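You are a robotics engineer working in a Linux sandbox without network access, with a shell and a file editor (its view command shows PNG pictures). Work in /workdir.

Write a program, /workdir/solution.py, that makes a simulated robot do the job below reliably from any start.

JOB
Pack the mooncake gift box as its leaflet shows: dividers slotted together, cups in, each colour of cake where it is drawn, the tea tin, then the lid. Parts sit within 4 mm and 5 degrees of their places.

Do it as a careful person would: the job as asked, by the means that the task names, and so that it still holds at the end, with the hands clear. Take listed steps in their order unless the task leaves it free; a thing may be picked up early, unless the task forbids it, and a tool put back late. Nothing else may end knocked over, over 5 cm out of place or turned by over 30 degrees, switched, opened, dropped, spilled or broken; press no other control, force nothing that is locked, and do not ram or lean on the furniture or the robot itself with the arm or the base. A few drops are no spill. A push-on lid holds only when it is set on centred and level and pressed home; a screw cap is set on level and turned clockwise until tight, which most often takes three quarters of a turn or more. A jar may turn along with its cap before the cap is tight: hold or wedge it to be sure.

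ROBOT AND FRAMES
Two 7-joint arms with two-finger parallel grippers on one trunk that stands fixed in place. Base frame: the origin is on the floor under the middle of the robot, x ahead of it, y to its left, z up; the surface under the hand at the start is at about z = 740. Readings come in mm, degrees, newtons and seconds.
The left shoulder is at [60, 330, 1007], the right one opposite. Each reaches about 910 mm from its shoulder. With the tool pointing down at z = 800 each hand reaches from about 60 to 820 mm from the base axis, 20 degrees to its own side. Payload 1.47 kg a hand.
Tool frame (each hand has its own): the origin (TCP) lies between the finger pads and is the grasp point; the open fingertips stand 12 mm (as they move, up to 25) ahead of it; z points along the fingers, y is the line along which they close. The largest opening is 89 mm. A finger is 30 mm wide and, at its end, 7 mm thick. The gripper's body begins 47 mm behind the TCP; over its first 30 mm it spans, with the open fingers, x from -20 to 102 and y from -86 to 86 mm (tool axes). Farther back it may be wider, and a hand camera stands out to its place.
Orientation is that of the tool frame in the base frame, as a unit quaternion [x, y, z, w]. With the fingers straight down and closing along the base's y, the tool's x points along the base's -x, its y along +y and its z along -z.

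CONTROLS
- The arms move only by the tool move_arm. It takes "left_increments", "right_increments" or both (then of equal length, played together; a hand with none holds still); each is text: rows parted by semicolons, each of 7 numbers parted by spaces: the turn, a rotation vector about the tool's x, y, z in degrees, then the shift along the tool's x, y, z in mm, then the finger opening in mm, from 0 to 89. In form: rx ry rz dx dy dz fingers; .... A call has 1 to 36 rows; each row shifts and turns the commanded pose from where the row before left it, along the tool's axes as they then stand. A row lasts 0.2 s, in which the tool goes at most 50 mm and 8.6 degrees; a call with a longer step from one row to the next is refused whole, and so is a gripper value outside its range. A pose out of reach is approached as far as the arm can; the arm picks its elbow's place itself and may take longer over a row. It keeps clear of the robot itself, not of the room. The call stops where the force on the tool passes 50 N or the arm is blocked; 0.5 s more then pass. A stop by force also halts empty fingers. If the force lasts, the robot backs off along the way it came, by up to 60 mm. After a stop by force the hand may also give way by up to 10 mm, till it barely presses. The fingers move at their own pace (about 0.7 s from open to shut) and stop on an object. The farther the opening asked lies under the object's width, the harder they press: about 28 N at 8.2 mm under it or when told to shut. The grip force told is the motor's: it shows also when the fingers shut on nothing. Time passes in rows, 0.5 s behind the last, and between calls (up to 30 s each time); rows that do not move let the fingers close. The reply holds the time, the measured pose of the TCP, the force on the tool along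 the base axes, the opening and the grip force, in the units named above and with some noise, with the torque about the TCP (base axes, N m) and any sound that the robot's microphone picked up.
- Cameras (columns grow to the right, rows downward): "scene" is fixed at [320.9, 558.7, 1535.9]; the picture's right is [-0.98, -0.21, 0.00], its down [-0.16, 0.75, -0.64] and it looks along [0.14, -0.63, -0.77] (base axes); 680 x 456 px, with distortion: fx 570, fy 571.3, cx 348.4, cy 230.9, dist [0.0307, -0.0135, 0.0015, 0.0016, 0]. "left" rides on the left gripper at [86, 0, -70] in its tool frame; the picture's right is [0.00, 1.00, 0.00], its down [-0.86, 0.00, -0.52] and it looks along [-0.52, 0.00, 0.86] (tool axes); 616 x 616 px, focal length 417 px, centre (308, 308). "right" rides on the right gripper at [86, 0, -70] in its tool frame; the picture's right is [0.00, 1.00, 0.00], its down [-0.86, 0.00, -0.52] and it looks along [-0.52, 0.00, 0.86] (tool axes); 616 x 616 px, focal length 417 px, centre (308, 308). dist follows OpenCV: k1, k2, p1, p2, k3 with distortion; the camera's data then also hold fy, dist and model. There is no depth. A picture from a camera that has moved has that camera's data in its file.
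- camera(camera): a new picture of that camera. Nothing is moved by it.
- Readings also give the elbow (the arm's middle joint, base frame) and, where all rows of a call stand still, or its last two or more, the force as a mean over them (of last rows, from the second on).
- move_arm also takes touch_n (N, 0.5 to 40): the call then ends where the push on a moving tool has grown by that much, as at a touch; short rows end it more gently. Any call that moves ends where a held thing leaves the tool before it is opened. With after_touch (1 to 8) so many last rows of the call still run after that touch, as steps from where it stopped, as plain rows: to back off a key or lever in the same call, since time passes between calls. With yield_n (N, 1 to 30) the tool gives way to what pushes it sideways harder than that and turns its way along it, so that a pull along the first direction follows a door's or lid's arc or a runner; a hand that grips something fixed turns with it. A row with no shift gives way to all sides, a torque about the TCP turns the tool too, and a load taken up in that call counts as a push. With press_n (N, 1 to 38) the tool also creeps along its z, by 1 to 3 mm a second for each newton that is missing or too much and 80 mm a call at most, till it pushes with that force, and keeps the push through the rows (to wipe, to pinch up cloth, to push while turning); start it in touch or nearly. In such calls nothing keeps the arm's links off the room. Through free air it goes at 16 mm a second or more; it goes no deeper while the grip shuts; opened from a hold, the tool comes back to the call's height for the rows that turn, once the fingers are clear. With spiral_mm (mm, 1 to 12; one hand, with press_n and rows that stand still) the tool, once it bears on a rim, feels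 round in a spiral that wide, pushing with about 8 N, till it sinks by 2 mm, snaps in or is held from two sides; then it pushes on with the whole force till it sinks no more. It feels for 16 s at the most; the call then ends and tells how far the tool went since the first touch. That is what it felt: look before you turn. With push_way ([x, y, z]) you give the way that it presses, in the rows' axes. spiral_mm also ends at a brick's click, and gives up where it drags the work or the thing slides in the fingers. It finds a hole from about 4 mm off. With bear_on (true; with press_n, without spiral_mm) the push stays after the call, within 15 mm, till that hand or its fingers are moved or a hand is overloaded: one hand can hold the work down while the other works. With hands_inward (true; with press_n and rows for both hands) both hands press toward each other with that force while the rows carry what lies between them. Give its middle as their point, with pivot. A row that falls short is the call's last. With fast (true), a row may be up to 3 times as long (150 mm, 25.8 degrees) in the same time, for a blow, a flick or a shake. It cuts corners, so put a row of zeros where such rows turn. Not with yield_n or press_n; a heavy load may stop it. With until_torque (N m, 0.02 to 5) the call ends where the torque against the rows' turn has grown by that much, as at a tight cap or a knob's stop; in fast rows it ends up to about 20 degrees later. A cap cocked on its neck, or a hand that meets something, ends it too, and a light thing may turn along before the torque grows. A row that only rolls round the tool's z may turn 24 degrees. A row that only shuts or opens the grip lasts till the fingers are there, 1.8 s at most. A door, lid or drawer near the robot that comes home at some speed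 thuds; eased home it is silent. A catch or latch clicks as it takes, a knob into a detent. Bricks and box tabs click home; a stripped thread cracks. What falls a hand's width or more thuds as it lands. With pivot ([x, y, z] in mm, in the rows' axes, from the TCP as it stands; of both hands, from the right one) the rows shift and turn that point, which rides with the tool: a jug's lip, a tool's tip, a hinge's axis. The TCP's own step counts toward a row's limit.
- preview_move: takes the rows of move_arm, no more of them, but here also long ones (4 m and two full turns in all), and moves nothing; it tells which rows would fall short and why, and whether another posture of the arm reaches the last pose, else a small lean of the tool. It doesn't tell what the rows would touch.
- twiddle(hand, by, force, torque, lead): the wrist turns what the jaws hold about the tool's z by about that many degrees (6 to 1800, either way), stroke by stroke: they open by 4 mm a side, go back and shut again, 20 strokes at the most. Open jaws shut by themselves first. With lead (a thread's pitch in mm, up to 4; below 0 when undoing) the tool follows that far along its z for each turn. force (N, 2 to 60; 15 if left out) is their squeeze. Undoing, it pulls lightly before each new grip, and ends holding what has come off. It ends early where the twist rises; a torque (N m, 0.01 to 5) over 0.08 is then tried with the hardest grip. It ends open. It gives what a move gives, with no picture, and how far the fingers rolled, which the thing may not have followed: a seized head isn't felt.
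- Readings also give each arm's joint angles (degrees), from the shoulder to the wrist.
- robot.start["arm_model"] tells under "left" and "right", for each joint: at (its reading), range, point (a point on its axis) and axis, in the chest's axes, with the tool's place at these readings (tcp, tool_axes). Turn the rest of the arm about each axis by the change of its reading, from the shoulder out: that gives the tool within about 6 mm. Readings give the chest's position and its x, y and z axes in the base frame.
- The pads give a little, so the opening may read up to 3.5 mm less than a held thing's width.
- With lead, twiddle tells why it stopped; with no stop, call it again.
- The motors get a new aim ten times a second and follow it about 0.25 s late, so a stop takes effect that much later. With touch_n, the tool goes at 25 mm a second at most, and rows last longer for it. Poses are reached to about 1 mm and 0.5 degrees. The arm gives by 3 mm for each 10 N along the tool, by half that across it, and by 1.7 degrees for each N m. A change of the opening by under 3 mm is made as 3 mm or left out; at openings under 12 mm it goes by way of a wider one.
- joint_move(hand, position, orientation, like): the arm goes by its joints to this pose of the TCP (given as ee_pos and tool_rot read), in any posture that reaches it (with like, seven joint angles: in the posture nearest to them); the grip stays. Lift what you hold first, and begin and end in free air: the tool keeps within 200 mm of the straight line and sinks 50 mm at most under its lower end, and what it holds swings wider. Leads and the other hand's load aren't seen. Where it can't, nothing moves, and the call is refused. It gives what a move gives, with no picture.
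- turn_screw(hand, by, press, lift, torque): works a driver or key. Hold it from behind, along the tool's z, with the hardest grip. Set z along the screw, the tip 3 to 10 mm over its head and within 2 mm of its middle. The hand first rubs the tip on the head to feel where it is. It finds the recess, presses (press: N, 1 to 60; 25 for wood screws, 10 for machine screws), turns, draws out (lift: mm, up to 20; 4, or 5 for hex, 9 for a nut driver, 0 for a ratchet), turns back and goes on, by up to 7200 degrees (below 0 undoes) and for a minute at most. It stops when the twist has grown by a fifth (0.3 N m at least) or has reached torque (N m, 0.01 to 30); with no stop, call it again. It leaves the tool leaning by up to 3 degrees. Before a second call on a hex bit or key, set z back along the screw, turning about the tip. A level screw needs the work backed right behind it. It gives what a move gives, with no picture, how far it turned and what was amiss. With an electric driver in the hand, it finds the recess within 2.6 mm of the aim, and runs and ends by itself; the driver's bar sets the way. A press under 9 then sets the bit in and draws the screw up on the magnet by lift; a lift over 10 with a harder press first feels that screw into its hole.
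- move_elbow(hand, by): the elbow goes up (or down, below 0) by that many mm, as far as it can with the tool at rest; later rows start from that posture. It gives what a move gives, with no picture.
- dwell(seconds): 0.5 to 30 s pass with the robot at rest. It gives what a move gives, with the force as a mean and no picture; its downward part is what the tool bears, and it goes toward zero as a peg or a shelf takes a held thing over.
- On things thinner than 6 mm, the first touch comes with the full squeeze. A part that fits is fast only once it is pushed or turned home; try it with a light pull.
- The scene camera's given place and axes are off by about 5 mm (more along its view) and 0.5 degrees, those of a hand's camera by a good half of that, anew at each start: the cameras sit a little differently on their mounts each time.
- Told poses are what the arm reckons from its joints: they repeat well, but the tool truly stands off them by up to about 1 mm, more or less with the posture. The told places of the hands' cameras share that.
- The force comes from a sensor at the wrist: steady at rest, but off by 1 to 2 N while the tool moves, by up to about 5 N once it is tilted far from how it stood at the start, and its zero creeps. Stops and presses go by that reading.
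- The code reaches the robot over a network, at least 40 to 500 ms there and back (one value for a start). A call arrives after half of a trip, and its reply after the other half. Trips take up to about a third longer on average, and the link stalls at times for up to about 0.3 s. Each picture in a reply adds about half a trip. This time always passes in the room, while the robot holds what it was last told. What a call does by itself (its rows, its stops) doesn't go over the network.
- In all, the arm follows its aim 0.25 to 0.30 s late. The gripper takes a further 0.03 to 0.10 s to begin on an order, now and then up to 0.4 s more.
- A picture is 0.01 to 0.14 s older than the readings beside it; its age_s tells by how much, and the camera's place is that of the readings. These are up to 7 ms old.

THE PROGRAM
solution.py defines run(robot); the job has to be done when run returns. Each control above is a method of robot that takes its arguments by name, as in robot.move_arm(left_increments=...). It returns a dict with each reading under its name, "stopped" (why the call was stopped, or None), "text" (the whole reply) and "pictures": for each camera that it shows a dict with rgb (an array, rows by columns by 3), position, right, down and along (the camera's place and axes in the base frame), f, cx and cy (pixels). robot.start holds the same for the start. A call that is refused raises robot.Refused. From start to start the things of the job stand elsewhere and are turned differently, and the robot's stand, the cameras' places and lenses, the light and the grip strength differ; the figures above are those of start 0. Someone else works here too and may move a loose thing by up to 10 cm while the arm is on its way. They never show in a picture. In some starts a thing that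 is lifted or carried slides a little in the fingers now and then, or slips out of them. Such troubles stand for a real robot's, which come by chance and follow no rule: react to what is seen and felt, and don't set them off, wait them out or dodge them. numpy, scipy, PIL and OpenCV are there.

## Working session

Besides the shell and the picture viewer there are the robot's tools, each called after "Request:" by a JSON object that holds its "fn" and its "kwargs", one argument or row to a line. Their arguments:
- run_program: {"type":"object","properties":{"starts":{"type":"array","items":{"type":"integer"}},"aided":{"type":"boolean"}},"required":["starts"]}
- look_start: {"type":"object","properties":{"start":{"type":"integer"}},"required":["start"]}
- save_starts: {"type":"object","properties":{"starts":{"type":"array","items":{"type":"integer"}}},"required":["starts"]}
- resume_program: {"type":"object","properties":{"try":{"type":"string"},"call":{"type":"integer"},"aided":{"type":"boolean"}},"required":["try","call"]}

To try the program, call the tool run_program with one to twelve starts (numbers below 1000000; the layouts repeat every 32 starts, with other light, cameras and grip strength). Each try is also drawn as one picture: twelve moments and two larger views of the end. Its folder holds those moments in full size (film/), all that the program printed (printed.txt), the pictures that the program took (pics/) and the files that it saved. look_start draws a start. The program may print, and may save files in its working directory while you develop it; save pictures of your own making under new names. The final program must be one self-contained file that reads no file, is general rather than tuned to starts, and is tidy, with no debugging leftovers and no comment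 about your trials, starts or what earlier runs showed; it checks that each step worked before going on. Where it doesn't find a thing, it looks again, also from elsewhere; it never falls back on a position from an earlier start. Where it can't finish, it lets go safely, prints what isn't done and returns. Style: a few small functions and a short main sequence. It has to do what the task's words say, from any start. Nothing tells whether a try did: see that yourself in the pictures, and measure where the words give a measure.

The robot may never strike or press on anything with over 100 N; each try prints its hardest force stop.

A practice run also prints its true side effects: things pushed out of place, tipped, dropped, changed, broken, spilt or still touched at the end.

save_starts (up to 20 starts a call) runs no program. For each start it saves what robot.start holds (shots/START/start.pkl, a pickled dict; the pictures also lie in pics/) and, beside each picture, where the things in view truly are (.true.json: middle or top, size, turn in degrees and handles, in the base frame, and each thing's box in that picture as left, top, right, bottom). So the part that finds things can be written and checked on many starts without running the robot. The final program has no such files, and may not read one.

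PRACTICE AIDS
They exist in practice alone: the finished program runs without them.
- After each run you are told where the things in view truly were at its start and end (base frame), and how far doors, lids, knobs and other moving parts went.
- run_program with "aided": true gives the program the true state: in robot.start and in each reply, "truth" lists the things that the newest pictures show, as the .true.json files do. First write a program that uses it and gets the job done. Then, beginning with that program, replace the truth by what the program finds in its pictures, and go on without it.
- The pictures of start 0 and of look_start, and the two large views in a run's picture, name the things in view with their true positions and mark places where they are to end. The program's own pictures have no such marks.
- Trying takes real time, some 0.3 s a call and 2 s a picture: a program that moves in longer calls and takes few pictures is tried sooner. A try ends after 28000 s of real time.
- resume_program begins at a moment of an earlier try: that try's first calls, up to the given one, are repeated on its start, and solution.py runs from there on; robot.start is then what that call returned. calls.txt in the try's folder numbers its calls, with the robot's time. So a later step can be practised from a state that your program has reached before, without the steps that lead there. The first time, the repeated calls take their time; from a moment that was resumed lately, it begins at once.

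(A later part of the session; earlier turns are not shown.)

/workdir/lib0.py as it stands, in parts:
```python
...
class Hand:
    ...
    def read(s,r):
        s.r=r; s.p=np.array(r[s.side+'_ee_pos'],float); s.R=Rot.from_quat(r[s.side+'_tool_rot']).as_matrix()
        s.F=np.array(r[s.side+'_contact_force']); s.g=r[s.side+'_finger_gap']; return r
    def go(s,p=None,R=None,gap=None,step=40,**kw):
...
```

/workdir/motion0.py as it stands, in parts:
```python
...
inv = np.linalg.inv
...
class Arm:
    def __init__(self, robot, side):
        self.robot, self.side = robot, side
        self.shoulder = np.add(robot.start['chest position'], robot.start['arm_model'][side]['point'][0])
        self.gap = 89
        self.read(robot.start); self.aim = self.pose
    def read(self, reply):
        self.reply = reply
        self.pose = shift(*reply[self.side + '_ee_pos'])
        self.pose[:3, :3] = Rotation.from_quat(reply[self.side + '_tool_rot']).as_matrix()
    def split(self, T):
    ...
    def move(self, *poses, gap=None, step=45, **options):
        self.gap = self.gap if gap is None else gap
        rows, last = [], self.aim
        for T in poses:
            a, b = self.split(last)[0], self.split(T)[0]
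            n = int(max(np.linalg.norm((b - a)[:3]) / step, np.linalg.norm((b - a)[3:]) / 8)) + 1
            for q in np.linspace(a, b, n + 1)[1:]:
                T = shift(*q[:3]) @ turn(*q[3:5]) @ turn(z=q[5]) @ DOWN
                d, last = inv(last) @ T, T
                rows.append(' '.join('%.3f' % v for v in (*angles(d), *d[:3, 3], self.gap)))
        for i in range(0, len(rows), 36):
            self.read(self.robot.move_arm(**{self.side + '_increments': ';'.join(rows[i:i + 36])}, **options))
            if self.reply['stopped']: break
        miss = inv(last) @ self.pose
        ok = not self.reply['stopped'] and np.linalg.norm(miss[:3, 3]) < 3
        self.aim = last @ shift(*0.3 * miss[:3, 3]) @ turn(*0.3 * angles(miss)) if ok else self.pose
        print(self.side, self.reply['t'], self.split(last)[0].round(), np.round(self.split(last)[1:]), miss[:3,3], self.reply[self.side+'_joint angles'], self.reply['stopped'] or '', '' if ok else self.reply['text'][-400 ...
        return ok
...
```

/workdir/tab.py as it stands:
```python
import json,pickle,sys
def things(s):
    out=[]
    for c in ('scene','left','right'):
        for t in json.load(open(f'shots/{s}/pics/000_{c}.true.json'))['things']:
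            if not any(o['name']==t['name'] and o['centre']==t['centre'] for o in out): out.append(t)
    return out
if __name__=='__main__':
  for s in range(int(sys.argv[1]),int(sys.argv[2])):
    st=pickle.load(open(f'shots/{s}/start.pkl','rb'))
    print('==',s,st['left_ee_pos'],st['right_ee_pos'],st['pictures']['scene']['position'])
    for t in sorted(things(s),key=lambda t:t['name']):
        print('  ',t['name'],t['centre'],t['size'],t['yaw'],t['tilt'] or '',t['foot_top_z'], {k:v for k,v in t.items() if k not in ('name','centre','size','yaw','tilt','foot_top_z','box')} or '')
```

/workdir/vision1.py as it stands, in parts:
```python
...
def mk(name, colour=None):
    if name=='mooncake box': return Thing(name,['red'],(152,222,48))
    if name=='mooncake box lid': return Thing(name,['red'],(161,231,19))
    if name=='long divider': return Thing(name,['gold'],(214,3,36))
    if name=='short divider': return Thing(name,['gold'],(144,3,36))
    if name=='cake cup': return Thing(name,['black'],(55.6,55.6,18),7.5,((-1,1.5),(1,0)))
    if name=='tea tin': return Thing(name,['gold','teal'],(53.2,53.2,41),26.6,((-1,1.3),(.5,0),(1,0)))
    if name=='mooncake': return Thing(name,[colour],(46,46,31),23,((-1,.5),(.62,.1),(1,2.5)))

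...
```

```bash
cd /workdir && cat > core.py <<'E'
"""Packs the mooncake gift box: dividers, cups, cakes, tea tin, lid.

Things are found by fitting their known shapes to the hand cameras' pictures. Each part is then moved
until a fresh look shows it in its place. Poses are 4x4 matrices; units are mm, degrees and newtons.
"""
from collections import namedtuple
from itertools import product

import cv2
import numpy as np
from numpy.linalg import inv, norm
from scipy import ndimage
from scipy.spatial.transform import Rotation


class Trouble(Exception):
    """A step did not work; look again before going on."""


# ---------------------------------------------------------------- geometry

def shift(x=0., y=0., z=0.):
    pose = np.eye(4)
    pose[:3, 3] = x, y, z
    return pose


def turn(x=0., y=0., z=0.):
    pose = np.eye(4)
    pose[:3, :3] = cv2.Rodrigues(np.radians([float(x), y, z]))[0]
    return pose


def angles(pose):
    return np.degrees(cv2.Rodrigues(pose[:3, :3])[0][:, 0])


def tilt_and_yaw(pose):
    """Splits a pose's turn into a tilt about the base's x and y, and a yaw about its own z."""
    axis = np.array([-pose[1, 2], pose[0, 2]])
    tilt = axis * np.degrees(np.arccos(np.clip(pose[2, 2], -1, 1))) / max(norm(axis), 1e-9)
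    upright = turn(*-tilt) @ pose
    return tilt, np.degrees(np.arctan2(upright[1, 0], upright[0, 0]))


def apply(pose, points):
    return points @ pose[:3, :3].T + pose[:3, 3]


def grid(*axes):
    return np.stack(np.meshgrid(*axes, indexing='ij'), -1).reshape(-1, len(axes))


DOWN = turn(y=180)

# ---------------------------------------------------------------- the kit

TABLE = 740.

# size, corner radius, outline rings (height from -1 to 1, inset), wall if hollow, turn that leaves it the same,
# openings (to come in, to hold, to let go), holds (along the part, depth under its top), fall when let go
Kind = namedtuple('Kind', 'size corner rings wall symmetry gaps holds fall',
                  defaults=(0, ((-1, 0), (1, 0)), 0, 180, (), (), 0))
BOARD = Kind((346, 744, 12))
BOX = Kind((152, 222, 48), wall=3)
LID = Kind((161, 231, 19), gaps=(50, 0, 40), holds=((0, -9),))
LONG = Kind((214, 3, 36), gaps=(20, 0, 15), holds=((0, 15),))
SHORT = Kind((144, 3, 36), gaps=(20, 0, 15), holds=((25, 15), (-25, 15)))
CUP = Kind((55.6, 55.6, 18), 7.5, ((-1, 1.5), (1, 0)), 2, 90, (18, 34, 22), ((0, 13), (0, 10), (0, 7)))
CAKE = Kind((46, 46, 31), 23, ((-1, .5), (.62, .1), (1, 2.5)), 0, 15, (62, 41, 50), ((0, 19), (0, 13)))
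TIN = Kind((53.2, 53.2, 41), 26.6, ((-1, 1.3), (.5, 0), (1, 0)), 0, 15, (70, 50, 59), ((0, 18), (0, 7)), 3.5)

# The leaflet's plan, about the box's middle: x away from the emblem, y to the left.
CELLS = {'yellow': (37.25, -73), 'pink': (37.25, 0), 'green': (37.25, 73),
         'white': (-37.25, -73), 'purple': (-37.25, 73)}
TIN_CELL = (-37.25, 0)

# hue range, saturation range, value range, share of brightness to ignore at edges
COLOURS = {'wood': (13, 36, .18, .75, 45, 255, .5), 'red': (-12, 12, .48, 1, 40, 255, 1),
           'yellow': (37, 62, .33, 1, 70, 255, .5), 'teal': (125, 185, .2, 1, 22, 255, .5),
           'green': (66, 125, .24, 1, 50, 255, .5), 'pink': (-45, -8, .15, .62, 70, 255, .5),
           'purple': (240, 305, .2, 1, 45, 255, .5), 'white': (0, 360, 0, .2, 100, 255, 0),
           'black': (0, 360, 0, 1, 0, 48, 0)}


class Thing:
    """A rounded block about its middle; goal is its place in the packed box."""

    def __init__(self, name, kind, *colours, goal=None):
        self.name, self.kind, self.colours, self.goal = name, kind, colours, goal
        self.pose, self.packed = None, False
        self.half = np.array(kind.size) / 2
        arcs = np.radians(np.linspace(0, 90, 7) + 90 * np.arange(4)[:, None])
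        spokes = np.dstack([np.cos(arcs), np.sin(arcs)])
        hubs = np.array([[[1, 1]], [[-1, 1]], [[-1, -1]], [[1, -1]]]) * (self.half[:2] - kind.corner)
        self.points = np.unique([(*p, z * self.half[2]) for z, inset in kind.rings
                                 for p in (hubs + (kind.corner - inset) * spokes).reshape(-1, 2)], axis=0)

    def beside(self, points):
        """Distance outside the footprint, for points in the thing's own frame."""
        q = np.abs(points[..., :2]) - self.half[:2] + self.kind.corner
        return norm(np.maximum(q, 0), axis=-1) + np.minimum(q.max(-1), 0) - self.kind.corner

    def distance(self, points, pose=None):
        """Distance of points in the base frame from the thing; below zero inside it."""
        points = apply(inv(self.pose if pose is None else pose), points)
        side, z = self.beside(points), points[..., 2]
        over = np.abs(z) - self.half[2]
        solid = np.hypot(np.maximum(side, 0), np.maximum(over, 0)) + np.minimum(np.maximum(side, over), 0)
        if not self.kind.wall:
            return solid
        return np.maximum(solid, np.minimum(-side, z + self.half[2]) - self.kind.wall)

    def covers(self, points, margin=0.):
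        return self.beside(apply(inv(self.pose), points)) < margin


def parts_in_order():
    parts = [Thing('long divider', LONG, 'yellow', goal=shift(z=-2) @ turn(z=90))]
    parts += [Thing('short divider', SHORT, 'yellow', goal=shift(0, y, -2)) for y in (-36.5, 36.5)]
    parts += [Thing(f'cup for the {c} cake', CUP, 'black', goal=shift(*xy, -11)) for c, xy in CELLS.items()]
    parts += [Thing(f'{c} cake', CAKE, c, goal=shift(*xy, -2.5)) for c, xy in CELLS.items()]
    return parts + [Thing('tea tin', TIN, 'yellow', 'teal', goal=shift(*TIN_CELL, .5)),
                    Thing('lid', LID, 'red', goal=shift(z=17.5))]


# ---------------------------------------------------------------- the hands

def tip(gap):
    """How far the fingertips stand ahead of the TCP."""
    return np.interp(gap, [0, 15, 30, 46, 57, 70, 89], [24, 24.8, 24.4, 22.6, 20.7, 17.7, 12])


def finger_blocks(gap):
    """Both fingers as blocks (x, y and z ranges in the tool frame): pad, its back, linkage."""
    pad, end = gap / 2, tip(gap)
    return [block for s in (-1, 1) for block in (((-15, 15), (s * pad, s * (pad + 7)), (end - 42, end)),
                                                 ((-9, 9), (s * pad, s * (pad + 12.5)), (end - 45, end - 9)),
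                                                 ((-15, 15), (s * pad, s * 86), (-50, end - 40)))]


def hand_points(gap):
    blocks = finger_blocks(gap) + [((-25, 110), (-90, 90), (-77, -37)), ((-65, 120), (-50, 50), (-150, -75))]
    return np.vstack([grid(*(np.linspace(a, b, int(abs(b - a) / spacing) + 2) for a, b in block))
                      for block, spacing in zip(blocks, (5, 7, 18) * 2 + (25, 40))])


class Arm:
    def __init__(self, robot, side):
        self.robot, self.side = robot, side
        self.sign = 1 if side == 'left' else -1
        self.shoulder = np.add(robot.start['chest position'], robot.start['arm_model'][side]['point'][0])
        self.rest = shift(400, 400 * self.sign, 1080) @ turn(z=-90 * self.sign) @ DOWN
        self.gap, self.parked = 89, False
        self.mount, self.doubt, self.greys = np.eye(4), 6., []
        self.read(robot.start)
        self.aim = self.pose

    def read(self, reply):
        self.reply = reply
        self.pose = shift(*reply[self.side + '_ee_pos'])
        self.pose[:3, :3] = Rotation.from_quat(reply[self.side + '_tool_rot']).as_matrix()

    def posture(self, pose):
        """The wrist's bearing from the shoulder, its roll from there, and how far the arm is stretched."""
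        up = -pose[:3, 2]
        wrist = pose[:3, 3] + 247 * up - self.shoulder
        bearing = np.degrees(np.arctan2(wrist[1], wrist[0]))
        roll = (tilt_and_yaw(pose @ DOWN)[1] - bearing) % 360
        return bearing, roll, np.hypot(norm(np.cross(wrist, up)) - 76, wrist @ up)

    def reaches(self, pose):
        _, roll, stretch = self.posture(pose)
        return 25 < roll < 335 and 200 < stretch < 628 and -pose[2, 2] > .7

    def coordinates(self, pose):
        """Position, tilt, and the yaw counted so that no way leads through the wrist's stop."""
        return np.r_[pose[:3, 3], tilt_and_yaw(pose @ DOWN)[0], sum(self.posture(pose)[:2])]

    def effort(self, start, end):
        way = self.coordinates(end) - self.coordinates(start)
        return norm(way[:3]) / 300 + norm(way[3:]) / 60

    def rows(self, poses, step):
        rows, last = [], self.aim
        for pose in poses:
            a, b = self.coordinates(last), self.coordinates(pose)
            count = int(max(norm((b - a)[:3]) / step, norm((b - a)[3:]) / 8)) + 1
            for q in np.linspace(a, b, count + 1)[1:]:
                pose = shift(*q[:3]) @ turn(*q[3:5]) @ turn(z=q[5]) @ DOWN
                change, last = inv(last) @ pose, pose
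                rows.append(' '.join(f'{v:.3f}' for v in (*angles(change), *change[:3, 3], self.gap)))
        return rows

    def move(self, *poses, gap=None, step=40, **options):
        """Goes through the poses. False if a touch ended it; Trouble if anything else did."""
        self.gap, self.parked = self.gap if gap is None else gap, False
        rows = self.rows(poses, step)
        for i in range(0, len(rows), 36):
            self.read(self.robot.move_arm(**{self.side + '_increments': ';'.join(rows[i:i + 36])}, **options))
            if self.reply['stopped']:
                break
        miss, stop = inv(poses[-1]) @ self.pose, self.reply['stopped']
        if not stop and norm(miss[:3, 3]) < 5:
            self.aim = poses[-1] @ shift(*.3 * miss[:3, 3]) @ turn(*.3 * angles(miss))
            return True
        self.aim = self.pose
        if stop and 'as was asked' in stop:
            return False
        raise Trouble(stop or f'the {self.side} arm fell short')

    def settle(self, pose, **options):
        """Goes to a pose and corrects what is left over."""
        for _ in range(4):
            if not self.move(pose, **options):
                return False
            if norm((self.pose - pose)[:2, 3]) < .35:
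                break
            self.aim = self.pose
        return True

    def grip(self, gap):
        self.gap = gap
        self.read(self.robot.move_arm(**{self.side + '_increments': ';'.join([f'0 0 0 0 0 0 {gap}'] * 3)}))

    def park(self):
        if not self.parked:
            if self.pose[2, 3] < 890:
                self.move(shift(z=900 - self.aim[2, 3]) @ self.aim)
            self.read(self.robot.joint_move(hand=self.side, position=self.rest[:3, 3].tolist(),
                                            orientation=Rotation.from_matrix(self.rest[:3, :3]).as_quat().tolist(),
                                            like=[0, -10, 0, 110, 0, 80, 90]))
            self.aim, self.parked = self.pose, True

    def look(self):
        self.read(self.robot.camera(camera=self.side))
        return View(self.reply['pictures'][self.side], self)


# ---------------------------------------------------------------- seeing

class View:
    """A picture from a hand camera, with the fingers masked out."""

    def __init__(self, picture, arm):
        self.arm, self.f, self.centre = arm, picture['f'], np.array([picture['cx'], picture['cy']])
        self.told = shift(*picture['position'])
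        self.told[:3, :3] = np.transpose([picture['right'], picture['down'], picture['along']])
        rgb = cv2.GaussianBlur(np.float32(picture['rgb']), (0, 0), .7)
        if len(arm.greys) < 2:
            pixels = rgb[:365:4, ::4].reshape(-1, 3)
            pixels = pixels[(pixels.max(1) < 240) & (pixels.min(1) > np.maximum(70, .7 * pixels.max(1)))]
            arm.greys.append(pixels / pixels.mean(1, keepdims=True))
        balance = np.median(np.vstack([np.float32([1, 1, 1])] + arm.greys), 0)
        self.tone, self.masks = np.sqrt(rgb + 4), {}
        self.hsv = cv2.cvtColor(np.minimum(rgb / balance, 255), cv2.COLOR_RGB2HSV)
        self.hsv[rgb.min(2) > 235, 1] = 0
        self.free = np.ones(rgb.shape[:2], np.float32)
        for block in finger_blocks(arm.reply[arm.side + '_finger_gap']):
            cv2.fillConvexPoly(self.free, cv2.convexHull(np.int32(self.project(apply(arm.pose, grid(*block))))), 0)
        self.free = cv2.erode(self.free, np.ones((15, 15)))
        self.free[-20:] = 0

    def eye(self):
        return (self.told @ self.arm.mount)[:3, 3]

    def project(self, points, change=np.eye(4)):
        q = apply(inv(self.told @ self.arm.mount @ change), points)
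        return self.centre + self.f * q[..., :2] / np.maximum(q[..., 2:], 1)

    def mask(self, colours):
        if colours not in self.masks:
            h, s, v = cv2.split(self.hsv)
            self.masks[colours] = np.float32(np.any(
                [((h - h0) % 360 <= h1 - h0) & (s >= s0) & (s <= s1) & (v >= v0) & (v <= v1)
                 for h0, h1, s0, s1, v0, v1, _ in map(COLOURS.get, colours)], axis=0))
        return self.masks[colours]


def sample(image, pixels):
    return cv2.remap(image, np.float32(pixels), None, cv2.INTER_LINEAR)


def outline(thing, pose, view, change):
    """Points of the thing along its outline in a picture, with outward normals and weights."""
    pixels = view.project(apply(pose, thing.points), change)
    a = cv2.convexHull(np.float32(pixels), returnPoints=False)[:, 0]
    b = np.roll(a, -1)
    length = norm(pixels[b] - pixels[a], axis=1) + 1e-6
    count = np.ceil(np.minimum(length, 900) ** .6 / 2).astype(int)
    side = np.repeat(np.arange(len(a)), count)
    share = np.concatenate([(np.arange(n) + .5) / n for n in count])[:, None]
    points = thing.points[a[side]] * (1 - share) + thing.points[b[side]] * share
    normals = (pixels[b] - pixels[a])[:, ::-1] * [1, -1] / length[:, None]
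    return points, normals[side], np.minimum(length / count / 6, 1)[side]


def hidden(points, eye, screens):
    """Which of the points lie behind one of the screening things."""
    towards = (eye - points) / norm(eye - points, axis=1, keepdims=True)
    rays = points + np.arange(3, 110, 3.)[:, None, None] * towards
    return np.any([thing.distance(rays).min(0) < .5 for thing in screens] + [np.zeros(len(points))], axis=0)


Edges = namedtuple('Edges', 'points normals pixels trust weight')


def edges(thing, pose, view, change, reach, screens):
    """Looks across the outline, up to reach pixels, for where the thing's colour ends."""
    points, normals, weight = outline(thing, pose, view, change)
    pixels = view.project(apply(pose, points), change)
    weight *= (sample(view.free, pixels[None])[0] > .99) & ~hidden(apply(pose, points), view.eye(), screens)
    t = np.arange(-int(reach) - 5, int(reach) + 6.)
    lines = pixels[:, None] + t[:, None] * normals[:, None]
    contrast = np.eye(3) - COLOURS[thing.colours[0]][-1] / 3
    slope = norm(np.gradient(sample(view.tone, lines), axis=1) @ contrast, axis=2)
    ending = ndimage.correlate1d(sample(view.mask(thing.colours), lines),
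                                 np.array([1, 1, 1, .5, 0, -.5, -1, -1, -1]) / 3.5, axis=1)
    peak = (slope == ndimage.maximum_filter1d(slope, 3, axis=1)) & (abs(t) < t[-3]) & (sample(view.free, lines) > .99)
    worth = peak * np.sqrt(slope) * (np.maximum(ending, 0) + .2) * np.exp(-.5 * (t / (reach + 1)) ** 2)
    i, k = np.arange(len(points)), worth.argmax(1).clip(1, len(t) - 2)
    a, b, c = slope[i, k - 1], slope[i, k], slope[i, k + 1]
    offset = t[k] + np.clip((a - c) / np.minimum(2 * (a + c - 2 * b), -1e-6), -.5, .5)
    trust = peak[i, k] * np.minimum(b / .4, 1) * np.clip(1.5 * ending[i, k] + .3, 0, 1)
    return Edges(points, normals, pixels + offset[:, None] * normals, trust * weight, weight)


Fit = namedtuple('Fit', 'score newest pose mount')


def fit(thing, guess, views, spread, screens=()):
    """Moves the thing from a guess until its outline meets the pictures' edges.

    spread says how far each unknown may go: the thing's shift and turn in its own frame, and then, if
    given, those of the camera on its mount. The scores are the shares of the outline that were met.
    """
    spread = np.r_[spread, np.zeros(12 - len(spread)), .5]
    loose, x = np.flatnonzero(spread), np.zeros(13)
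    scales = np.array([view.f / norm(view.eye() - guess[:3, 3]) for view in views])

    def poses(x):
        return guess @ shift(*x[:3]) @ turn(*x[3:6]), shift(*x[6:9]) @ turn(*x[9:12])

    def misses(x):
        pose, change = poses(x)
        return np.concatenate([((view.project(apply(pose, e.points), change) - e.pixels) * e.normals).sum(1)
                               for view, e in zip(views, found)]) + x[12]

    for millimetres in (9, 9, 6, 4, 2.5, 1.5, 1, 1):
        pose, change = poses(x)
        reaches = np.maximum(scales * [max(millimetres, view.arm.doubt) for view in views], 2.5)
        found = [edges(thing, pose, view, change, reach, screens) for view, reach in zip(views, reaches)]
        trust, counts = np.concatenate([e.trust for e in found]), [len(e.trust) for e in found]
        width, miss, step = np.repeat(reaches / 2, counts), misses(x), np.zeros(len(loose))
        slopes = np.array([misses(x + .01 * np.eye(13)[i]) - miss for i in loose]) / .01
        for _ in range(4):
            weight = trust / (2 * width * (1 + ((miss + step @ slopes) / width) ** 2)) ** 2
            step = -np.linalg.solve(slopes * weight @ slopes.T + np.diag(spread[loose] ** -2),
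                                    slopes * weight @ miss + x[loose] / spread[loose] ** 2)
        x[loose] += step
    met = np.split(trust * np.exp(-.35 * (misses(x) / width) ** 2), np.cumsum(counts)[:-1])
    return Fit(sum(m.sum() for m in met) / max(sum(e.weight.sum() for e in found), 12),
               met[-1].sum() / max(found[-1].weight.sum(), 8), *poses(x))


def candidates(thing, views, height, allowed):
    """Level poses at which the pictures, laid flat at that height, look most like the thing."""
    xs, ys = np.arange(150, 1000, 4.), np.arange(-700, 700, 4.)
    ground = grid(xs, ys, [height]).reshape(len(xs), len(ys), 3)
    pixels = [view.project(ground) for view in views]
    seen = sum(sample(view.free, p) for view, p in zip(views, pixels))
    plan = sum(sample(view.mask(thing.colours) * view.free, p) for view, p in zip(views, pixels)) / (seen + .01)
    span = 4. * np.arange(-int(norm(thing.half) / 4) - 6, int(norm(thing.half) / 4) + 7)
    yaws = [0] if thing.kind.symmetry < 90 else np.arange(0, thing.kind.symmetry, 270 / thing.half.max())
    likeness = []
    for yaw in yaws:
        beside = thing.beside(apply(turn(z=-yaw), grid(span, span, [0]))).reshape(len(span), -1)
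        inner, outer = (beside > -16) & (beside < max(2 - thing.half.min(), -2)), (beside > 8) & (beside < 20)
        likeness.append(cv2.filter2D(plan, -1, np.float32(inner / inner.sum() - outer / outer.sum())))
    best = np.max(likeness, 0) * allowed(ground)
    while best.max() > .12:
        i, j = np.unravel_index(best.argmax(), best.shape)
        best[norm(ground - ground[i, j], axis=2) < 45] = 0
        yield shift(*ground[i, j]) @ turn(z=yaws[np.argmax([image[i, j] for image in likeness])])
E
cat > core2.py <<'E'


class Bench:
    """What is known of the things on the table."""

    def __init__(self):
        self.board, self.box = Thing('board', BOARD, 'wood'), Thing('box', BOX, 'red')
        self.parts = parts_in_order()

    def others(self, thing):
        return [t for t in [self.box] + self.parts if t is not thing and t.pose is not None]

    def rest_height(self, thing, point):
        """Height of the thing's middle if it stands level at this point."""
        if thing.goal is not None and self.box.pose is not None and self.box.covers(point):
            return self.box.pose[2, 3] + thing.goal[2, 3]
        on_board = thing is not self.board and self.board.covers(point)
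        return TABLE + on_board * BOARD.size[2] + thing.half[2]

    def best_fit(self, thing, guess, views):
        """Fits the thing as standing level and, for a part, as leaning or raised; level is preferred."""
        point, spin = guess[:3, 3], 20 * (thing.kind.symmetry >= 90)
        screens = [t for t in self.others(thing) if t.kind in (BOX, LONG, SHORT) and t.distance(point) < 60]
        level = shift(*point[:2], self.rest_height(thing, point)) @ turn(z=tilt_and_yaw(guess)[1])
        best = fit(thing, level, views, (10, 10, 0, 0, 0, spin), screens)
        if thing.goal is None:
            return best
        leans = ((25, 0), (-25, 0), (0, 25), (0, -25)) if thing.half.max() < 50 else ()
        loose = max((fit(thing, start, views, (10, 10, 10, 12, 12, spin), screens)
                     for start in [guess] + [level @ turn(*lean) for lean in leans]), key=lambda f: f.score)
        return loose if loose.score > 1.12 * best.score else best

    def put(self, thing, pose):
        if thing is self.box:
            pose = pose @ turn(z=180 * (pose[0, 0] < 0))
            for part in self.parts:
                if part.packed:
                    part.pose = pose @ inv(thing.pose) @ part.pose
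        thing.pose = pose

    def track(self, thing, views):
        """Measures a thing anew near where it is thought to be."""
        found = self.best_fit(thing, thing.pose, views)
        if found.score < .4 or found.newest < .25:
            raise Trouble(f'the {thing.name} is not where it was')
        self.put(thing, found.pose)

    def search(self, thing, views):
        """Seeks a thing all over the board and beside it; True if it was found."""
        def allowed(points):
            taken = [t.covers(points, 12) for t in self.others(thing) if t is not self.box and not t.packed]
            return thing is self.board or self.board.covers(points, 110) & ~np.any(taken, axis=0)
        height = TABLE + thing.half[2] + BOARD.size[2] * (thing is not self.board)
        fits = [self.best_fit(thing, guess, views) for _, guess in zip(range(3), candidates(thing, views, height, allowed))]
        fits = [f for f in fits if f.score > .35 and all(t.distance(f.pose[:3, 3]) > 0 for t in self.others(thing))]
        if fits:
            self.put(thing, max(fits, key=lambda f: f.score).pose)
        return bool(fits)
E
cat > t5.py <<'E'
import pickle,glob,time,sys
exec(open('core.py').read()+open('core2.py').read())
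from tab import things
np.set_printoptions(suppress=True,precision=2,linewidth=200)
class FA:
    def __init__(s,side): s.side=side; s.mount=np.eye(4); s.doubt=6.; s.greys=[]
def load(f):
    s=int(f.split('start')[1].split('/')[0]); D=pickle.load(open(f,'rb')); A={k:FA(k) for k in ('left','right')}
    for d in D:
        a=A[d['side']]; a.pose=d['tool']; a.reply={a.side+'_finger_gap':d['gap']}; d['view']=View(d['pic'],a)
    return s,D,things(s%32),A
of=Bench.best_fit
def bf(self,thing,guess,views):
    r=of(self,thing,guess,views); LOG.append((round(r.score,2),)); return r
Bench.best_fit=bf
for f in sorted(glob.glob('runs/009*/data.pkl')):
    s,D,T,A=load(f); B=Bench(); V=[d['view'] for d in D[:4]]
    def srch(th):
        global LOG; LOG=[]; t0=time.time()
        ok=B.search(th,V)
        if not ok: print(s,th.name,'NOT FOUND',LOG); return
        t=min(T,key=lambda t:norm(np.array(t['centre'])-th.pose[:3,3])); tl,yw=tilt_and_yaw(th.pose)
        print(s,th.name,'|',t['name'],th.pose[:3,3]-t['centre'],'tilt',norm(tl).round(),t['tilt'],'yaw',round((yw-t['yaw']+45)%90-45,1),np.ravel(LOG),round(time.time()-t0,1))
    srch(B.board); srch(B.box)
    print('board rel',(inv(B.box.pose)@B.board.pose)[:3,3])
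    for a in A.values():
        a.doubt=0; r=fit(B.box,B.box.pose,[d['view'] for d in D if d['tag']=='box' and d['side']==a.side],(10,10,0,0,0,5,3,3,3,.3,.3,.3))
        a.mount=r.mount; B.box.pose=r.pose; print(r.score,r.mount[:3,3])
    srch(B.board)
    for th in sorted(B.parts,key=lambda t:-t.half[:2].max()*(1+(t.kind is TIN)*.2)): srch(th)
E
python3 t5.py
```

```text
11 board | mooncake box [ 51.42  -3.78 -30.  ] tilt 0.0 0 yaw -0.4 [0.53 0.36 0.34] 1.9
11 box | mooncake box [-2.32  3.16  0.  ] tilt 0.0 0 yaw -0.9 [0.8  0.42 0.37] 0.3
board rel [ 54.17  -1.35 -30.  ]
0.9574357967645021 [-0.82 -0.14  4.67]
0.9357395978075214 [-1.77 -3.61  4.06]
11 board | mooncake box [ 56.55  -7.21 -30.  ] tilt 0.0 0 yaw -0.3 [0.5  0.28 0.26] 1.9
11 lid | mooncake box lid [ -0.18  -0.95 -12.5 ] tilt 0.0 0 yaw -0.5 [0.7  0.77 0.33] 0.4
11 long divider | long divider [ 0.48 15.76  0.  ] tilt 0.0 0 yaw -0.5 [0.8  0.73 0.62] 0.4
11 short divider | short divider [-2.03  0.99  0.  ] tilt 0.0 0 yaw -0.5 [0.93 0.88 0.65] 0.3
11 short divider | short divider [-1.35 -6.72  0.  ] tilt 0.0 0 yaw -0.5 [0.88 0.65 0.57] 0.3
11 tea tin | mooncake [-3.78 -5.4   0.84] tilt 23.0 0 yaw 25.4 [0.39 0.12 0.12] 0.4
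11 cup for the yellow cake | cake cup [-1.9  0.1  0. ] tilt 0.0 0 yaw -0.2 [0.9  0.86 0.92] 0.4
11 cup for the pink cake | cake cup [-1.27  0.17  0.  ] tilt 0.0 0 yaw -0.7 [0.9  0.86 0.52] 0.4
11 cup for the green cake | cake cup [-1.32  0.11  0.  ] tilt 0.0 0 yaw 0.2 [0.86 0.52 0.88] 0.4
11 cup for the white cake | cake cup [-1.84  0.16  0.  ] tilt 0.0 0 yaw 0.5 [0.86 0.52 0.23] 0.4
11 cup for the purple cake | cake cup [-1.77  0.61  3.45] tilt 3.0 20 yaw -7.2 [0.52 0.23 0.22] 0.4
11 yellow cake NOT FOUND [(np.float64(0.23),), (np.float64(0.18),), (np.float64(0.21),)]
11 pink cake | mooncake [-1.54 -0.38 -0.02] tilt 26.0 26 yaw -36.4 [0.89] 0.2
11 green cake | mooncake [-0.14  0.04  0.5 ] tilt 0.0 0 yaw 29.0 [0.88] 0.2
11 white cake | mooncake [-0.84  0.51  0.5 ] tilt 0.0 0 yaw 0.0 [0.73 0.29 0.13] 0.4
11 purple cake | mooncake [-1.7   0.49 -0.68] tilt 23.0 23 yaw 15.7 [0.91] 0.2
13 board | mooncake box [ 54.82   7.39 -30.  ] tilt 0.0 0 yaw 0.0 [0.62 0.44 0.44] 1.8
13 box | mooncake box [0.86 2.14 0.  ] tilt 0.0 0 yaw -0.7 [0.83 0.4  0.35] 0.3
board rel [ 54.17   2.12 -30.  ]
0.919840355510516 [-0.8   0.3   0.87]
0.8860656649459548 [-1.04 -1.85  0.88]
13 board | mooncake box [ 58.95   6.96 -30.  ] tilt 0.0 0 yaw -0.3 [0.5  0.25 0.32] 1.8
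13 lid | mooncake box lid [ -0.13   0.34 -12.5 ] tilt 0.0 0 yaw -0.2 [0.66 0.82 0.26] 0.4
13 long divider | long divider [-0.28  7.73  0.  ] tilt 0.0 0 yaw -0.2 [0.82 0.66 0.54] 0.4
13 short divider | short divider [0.03 0.39 0.  ] tilt 0.0 0 yaw -0.4 [0.89 0.88 0.61] 0.3
13 short divider | short divider [0.17 0.28 0.  ] tilt 0.0 0 yaw -0.4 [0.88 0.54 0.5 ] 0.3
13 tea tin | tea tin [0.36 0.35 0.5 ] tilt 0.0 0 yaw -4.0 [0.42 0.66 0.14] 0.4
13 cup for the yellow cake | cake cup [-0.68  0.5   0.  ] tilt 0.0 0 yaw -1.3 [0.78 0.81 0.8 ] 0.4
13 cup for the pink cake | cake cup [-0.91 -0.28  0.  ] tilt 0.0 0 yaw -0.3 [0.78 0.8  0.83] 0.4
13 cup for the green cake | cake cup [-1.16 -0.23  0.  ] tilt 0.0 0 yaw -0.6 [0.78 0.8  0.83] 0.5
13 cup for the white cake | cake cup [-0.92  0.24  0.  ] tilt 0.0 0 yaw 0.0 [0.78 0.8  0.41] 0.5
13 cup for the purple cake | cake cup [-0.31  1.1   0.  ] tilt 0.0 0 yaw 0.0 [0.78 0.41 0.3 ] 0.5
13 yellow cake | mooncake [-0.28  1.07  0.5 ] tilt 0.0 0 yaw -23.0 [0.91 0.21 0.2 ] 0.5
13 pink cake | mooncake [0.13 0.12 0.5 ] tilt 0.0 0 yaw -24.0 [0.83] 0.2
13 green cake | mooncake [-0.05 -0.11  0.5 ] tilt 0.0 0 yaw -3.0 [0.95] 0.2
13 white cake | mooncake [0.06 1.06 0.5 ] tilt 0.0 0 yaw 6.0 [0.85 0.26 0.29] 0.5
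13 purple cake | mooncake [ 0.59  0.19 -0.7 ] tilt 21.0 23 yaw 42.4 [0.96] 0.2
23 board | mooncake box [ 55.8  -3.4 -30. ] tilt 0.0 0 yaw -1.3 [0.54 0.32 0.34] 1.8
23 box | mooncake box [1.06 0.66 0.  ] tilt 0.0 0 yaw -0.6 [0.88 0.47 0.36] 0.3
board rel [ 54.88  -0.6  -30.  ]
0.880949874217038 [-2.8   0.76  1.05]
0.906427747246571 [-1.18 -0.89 -1.08]
23 board | mooncake box [ 55.7   -5.91 -30.  ] tilt 0.0 0 yaw -0.9 [0.43 0.21 0.24] 1.8
23 lid | mooncake box lid [  0.74  -1.74 -12.5 ] tilt 0.0 0 yaw -0.8 [0.62 0.27 0.69] 0.4
23 long divider | long divider [ 0.63 -1.39  0.  ] tilt 0.0 0 yaw -0.9 [0.75 0.67 0.54] 0.4
23 short divider | short divider [  0.68  24.76 -12.11] tilt 1.0 0 yaw -1.0 [0.67 0.74 0.58] 0.3
23 short divider | short divider [ 0.79 11.56  0.  ] tilt 0.0 0 yaw -0.8 [0.67 0.53 0.48] 0.3
23 tea tin | tea tin [-3.13  1.24  2.06] tilt 15.0 0 yaw 21.3 [0.36 0.64 0.19] 0.4
23 cup for the yellow cake | cake cup [ 0.46 -0.97  0.  ] tilt 0.0 0 yaw -0.1 [0.52 0.79 0.7 ] 0.4
23 cup for the pink cake | cake cup [ 0.93 -1.2   0.  ] tilt 0.0 0 yaw -0.2 [0.52 0.7  0.71] 0.4
23 cup for the green cake | cake cup [ 1.48 -1.3   0.  ] tilt 0.0 0 yaw 1.0 [0.52 0.7  0.38] 0.4
23 cup for the white cake | cake cup [-0.18 -0.66  0.  ] tilt 0.0 0 yaw -0.7 [0.52 0.38 0.7 ] 0.4
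23 cup for the purple cake | cake cup [-6.08  0.31 -9.02] tilt 26.0 16 yaw -0.4 [0.52 0.17 0.24] 0.4
23 yellow cake | mooncake [ 0.65 -0.18  0.5 ] tilt 0.0 0 yaw 6.0 [0.67 0.24 0.17] 0.4
23 pink cake | mooncake [ 0.04  0.97 -0.13] tilt 28.0 29 yaw 16.6 [0.69] 0.2
23 green cake | mooncake [ 0.51 -0.67  1.24] tilt 24.0 29 yaw 43.8 [0.79] 0.2
23 white cake | mooncake [ 0.59 -0.16  1.33] tilt 6.0 26 yaw -3.0 [0.27 0.32 0.51] 0.4
23 purple cake | mooncake [0.44 0.63 0.5 ] tilt 0.0 0 yaw 16.0 [0.67 0.31] 0.3
4 board | mooncake box [ 58.19  -3.82 -30.  ] tilt 0.0 0 yaw -0.4 [0.49 0.37 0.37] 1.8
4 box | mooncake box [-1.63 -3.1   0.  ] tilt 0.0 0 yaw -0.4 [0.82 0.44 0.38] 0.3
board rel [ 59.65  -4.48 -30.  ]
0.8151681288071564 [ 2.66 -2.73 -0.96]
0.7652857385544842 [-0.45 -3.05 -6.15]
4 board | mooncake box [ 57.05   5.62 -30.  ] tilt 0.0 0 yaw -0.3 [0.41 0.28 0.27] 1.8
4 lid | mooncake box lid [  2.43  -1.67 -12.5 ] tilt 0.0 0 yaw -0.5 [0.6  0.24 0.7 ] 0.4
4 long divider | long divider [ 0.59 12.26  0.  ] tilt 0.0 0 yaw -0.4 [0.71 0.49 0.66] 0.4
4 short divider | short divider [1.57 0.33 0.  ] tilt 0.0 0 yaw -0.8 [0.69 0.66 0.56] 0.3
4 short divider | short divider [  0.29 -10.69 -11.83] tilt 3.0 0 yaw -0.7 [0.66 0.56 0.47] 0.3
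4 tea tin | tea tin [-1.36 -1.33  0.17] tilt 18.0 18 yaw 0.3 [0.88 0.4  0.2 ] 0.5
4 cup for the yellow cake | cake cup [-2.65 -0.79  0.  ] tilt 0.0 0 yaw 0.3 [0.74 0.8  0.67] 0.4
4 cup for the pink cake | cake cup [ 1.67 -1.29  0.  ] tilt 0.0 0 yaw -0.4 [0.74 0.67 0.73] 0.4
4 cup for the green cake | cake cup [-2.04 -2.12  0.  ] tilt 0.0 0 yaw -0.5 [0.67 0.73 0.8 ] 0.4
4 cup for the white cake | cake cup [-2.52 -2.44  0.  ] tilt 0.0 0 yaw -0.3 [0.67 0.73 0.22] 0.4
4 cup for the purple cake | cake cup [-2.64 -2.82  0.  ] tilt 0.0 0 yaw -0.1 [0.67 0.34 0.22] 0.4
4 yellow cake | mooncake [-0.76 -0.32  0.5 ] tilt 0.0 0 yaw 11.0 [0.79 0.19 0.17] 0.5
4 pink cake | mooncake [-0.52 -1.06 -0.08] tilt 23.0 22 yaw 10.4 [0.81] 0.2
4 green cake | mooncake [-0.89 -1.3   0.5 ] tilt 0.0 0 yaw -18.0 [0.88 0.15] 0.3
4 white cake | mooncake [-0.93 -0.91  0.5 ] tilt 0.0 0 yaw 37.0 [0.79 0.22 0.17] 0.4
4 purple cake | mooncake [-1.58 -0.87  0.5 ] tilt 0.0 0 yaw 2.0 [0.87] 0.2
5 board | mooncake box [ 53.75   0.33 -30.  ] tilt 0.0 0 yaw -0.4 [0.57 0.38 0.4 ] 1.9
5 box | mooncake box [-0.74 -3.23  0.  ] tilt 0.0 0 yaw -2.1 [0.76 0.31 0.53] 0.3
board rel [ 54.6   0.8 -30. ]
0.9293666252323208 [-1.88 -1.19 -2.22]
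0.9258563953992702 [-3.65  1.63 -0.08]
5 board | mooncake box [ 57.71   1.82 -30.  ] tilt 0.0 0 yaw -0.7 [0.44 0.25 0.33] 1.8
5 lid | mooncake box [ -1.94  -4.42 -10.21] tilt 2.0 0 yaw -0.6 [0.55 0.48 0.2 ] 0.4
5 long divider | long divider [ 0.24 -0.6   0.  ] tilt 0.0 0 yaw -0.8 [0.83 0.72 0.58] 0.4
5 short divider | short divider [0.21 0.11 0.  ] tilt 0.0 0 yaw -0.7 [0.89 0.87 0.67] 0.3
5 short divider | short divider [0.38 0.72 0.  ] tilt 0.0 0 yaw -0.7 [0.87 0.62 0.47] 0.3
5 tea tin | tea tin [0.65 0.22 0.5 ] tilt 0.0 0 yaw -5.0 [0.41 0.69 0.33] 0.4
5 cup for the yellow cake | cake cup [-0.4  -0.75  0.  ] tilt 0.0 0 yaw -0.3 [0.7  0.84 0.85] 0.4
5 cup for the pink cake | cake cup [-0.07 -0.89  0.  ] tilt 0.0 0 yaw 0.8 [0.7  0.84 0.87] 0.4
5 cup for the green cake | cake cup [-0.9  -0.52  0.  ] tilt 0.0 0 yaw -0.8 [0.7  0.84 0.82] 0.4
5 cup for the white cake | cake cup [-0.07 -0.63  0.  ] tilt 0.0 0 yaw 1.2 [0.7  0.82 0.32] 0.4
5 cup for the purple cake | cake cup [-0.46 -0.57 -0.44] tilt 17.0 18 yaw -0.3 [0.7  0.32 0.25] 0.4
5 yellow cake | mooncake [1.2  0.93 0.5 ] tilt 0.0 0 yaw -33.0 [0.79 0.31 0.22] 0.4
5 pink cake | mooncake [0.71 1.13 0.5 ] tilt 0.0 0 yaw -18.0 [0.75] 0.2
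5 green cake | mooncake [0.96 0.71 0.5 ] tilt 0.0 0 yaw 20.0 [0.84] 0.2
5 white cake | mooncake [0.8  0.86 0.5 ] tilt 0.0 0 yaw 25.0 [0.75 0.26 0.23] 0.5
5 purple cake | mooncake [ 0.71 -0.31  0.62] tilt 26.0 28 yaw -32.6 [0.84] 0.2
6 board | mooncake box [ 51.91 -12.84 -30.  ] tilt 0.0 0 yaw -0.1 [0.57 0.39 0.42] 1.8
6 box | mooncake box [-2.58 -5.22  0.  ] tilt 0.0 0 yaw 0.4 [0.78 0.42 0.61] 0.3
board rel [ 54.97  -2.29 -30.  ]
0.912214250079281 [ 0.98 -3.8   2.37]
0.9306062578317964 [-0.34 -0.35  0.81]
6 board | mooncake box [ 50.06  -2.96 -30.  ] tilt 0.0 0 yaw 0.5 [0.41 0.25 0.23] 1.9
6 lid | mooncake box lid [ -0.52  -1.19 -12.5 ] tilt 0.0 0 yaw 0.1 [0.56 0.77 0.16] 0.4
6 long divider | long divider [-0.11 -1.58  0.  ] tilt 0.0 0 yaw 0.2 [0.81 0.57 0.67] 0.4
6 short divider | short divider [-0.97 -0.73  0.  ] tilt 0.0 0 yaw 0.1 [0.87 0.82 0.5 ] 0.3
6 short divider | short divider [-0.78 -0.37  0.  ] tilt 0.0 0 yaw 0.1 [0.82 0.5  0.5 ] 0.3
6 tea tin | mooncake [-3.59 -3.9  -0.63] tilt 27.0 0 yaw -18.6 [0.43 0.33 0.17] 0.4
6 cup for the yellow cake | cake cup [-1.08 -0.72  0.  ] tilt 0.0 0 yaw 0.1 [0.89 0.87 0.85] 0.4
6 cup for the pink cake | cake cup [-1.65 -1.3   0.  ] tilt 0.0 0 yaw -0.9 [0.87 0.85 0.15] 0.4
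6 cup for the green cake | cake cup [-1.48 -0.61  0.  ] tilt 0.0 0 yaw -0.1 [0.85 0.15 0.81] 0.4
6 cup for the white cake | cake cup [-0.96  0.04  0.  ] tilt 0.0 0 yaw 0.4 [0.15 0.81 0.75] 0.4
6 cup for the purple cake | cake cup [-0.46 -0.93  0.22] tilt 17.0 18 yaw 0.7 [0.15 0.75 0.13] 0.4
6 yellow cake NOT FOUND [(np.float64(0.17),), (np.float64(0.18),), (np.float64(0.17),)]
6 pink cake | mooncake [-0.69 -0.39  0.5 ] tilt 0.0 0 yaw -18.0 [0.85] 0.2
6 green cake | mooncake [-0.82 -0.58  0.45] tilt 19.0 22 yaw 33.0 [0.91] 0.2
6 white cake | mooncake [-1.18 -1.04  0.65] tilt 29.0 31 yaw 15.4 [0.16 0.65 0.25] 0.4
6 purple cake | mooncake [-0.55 -1.07  0.19] tilt 23.0 24 yaw -13.3 [0.94 0.12] 0.3
```

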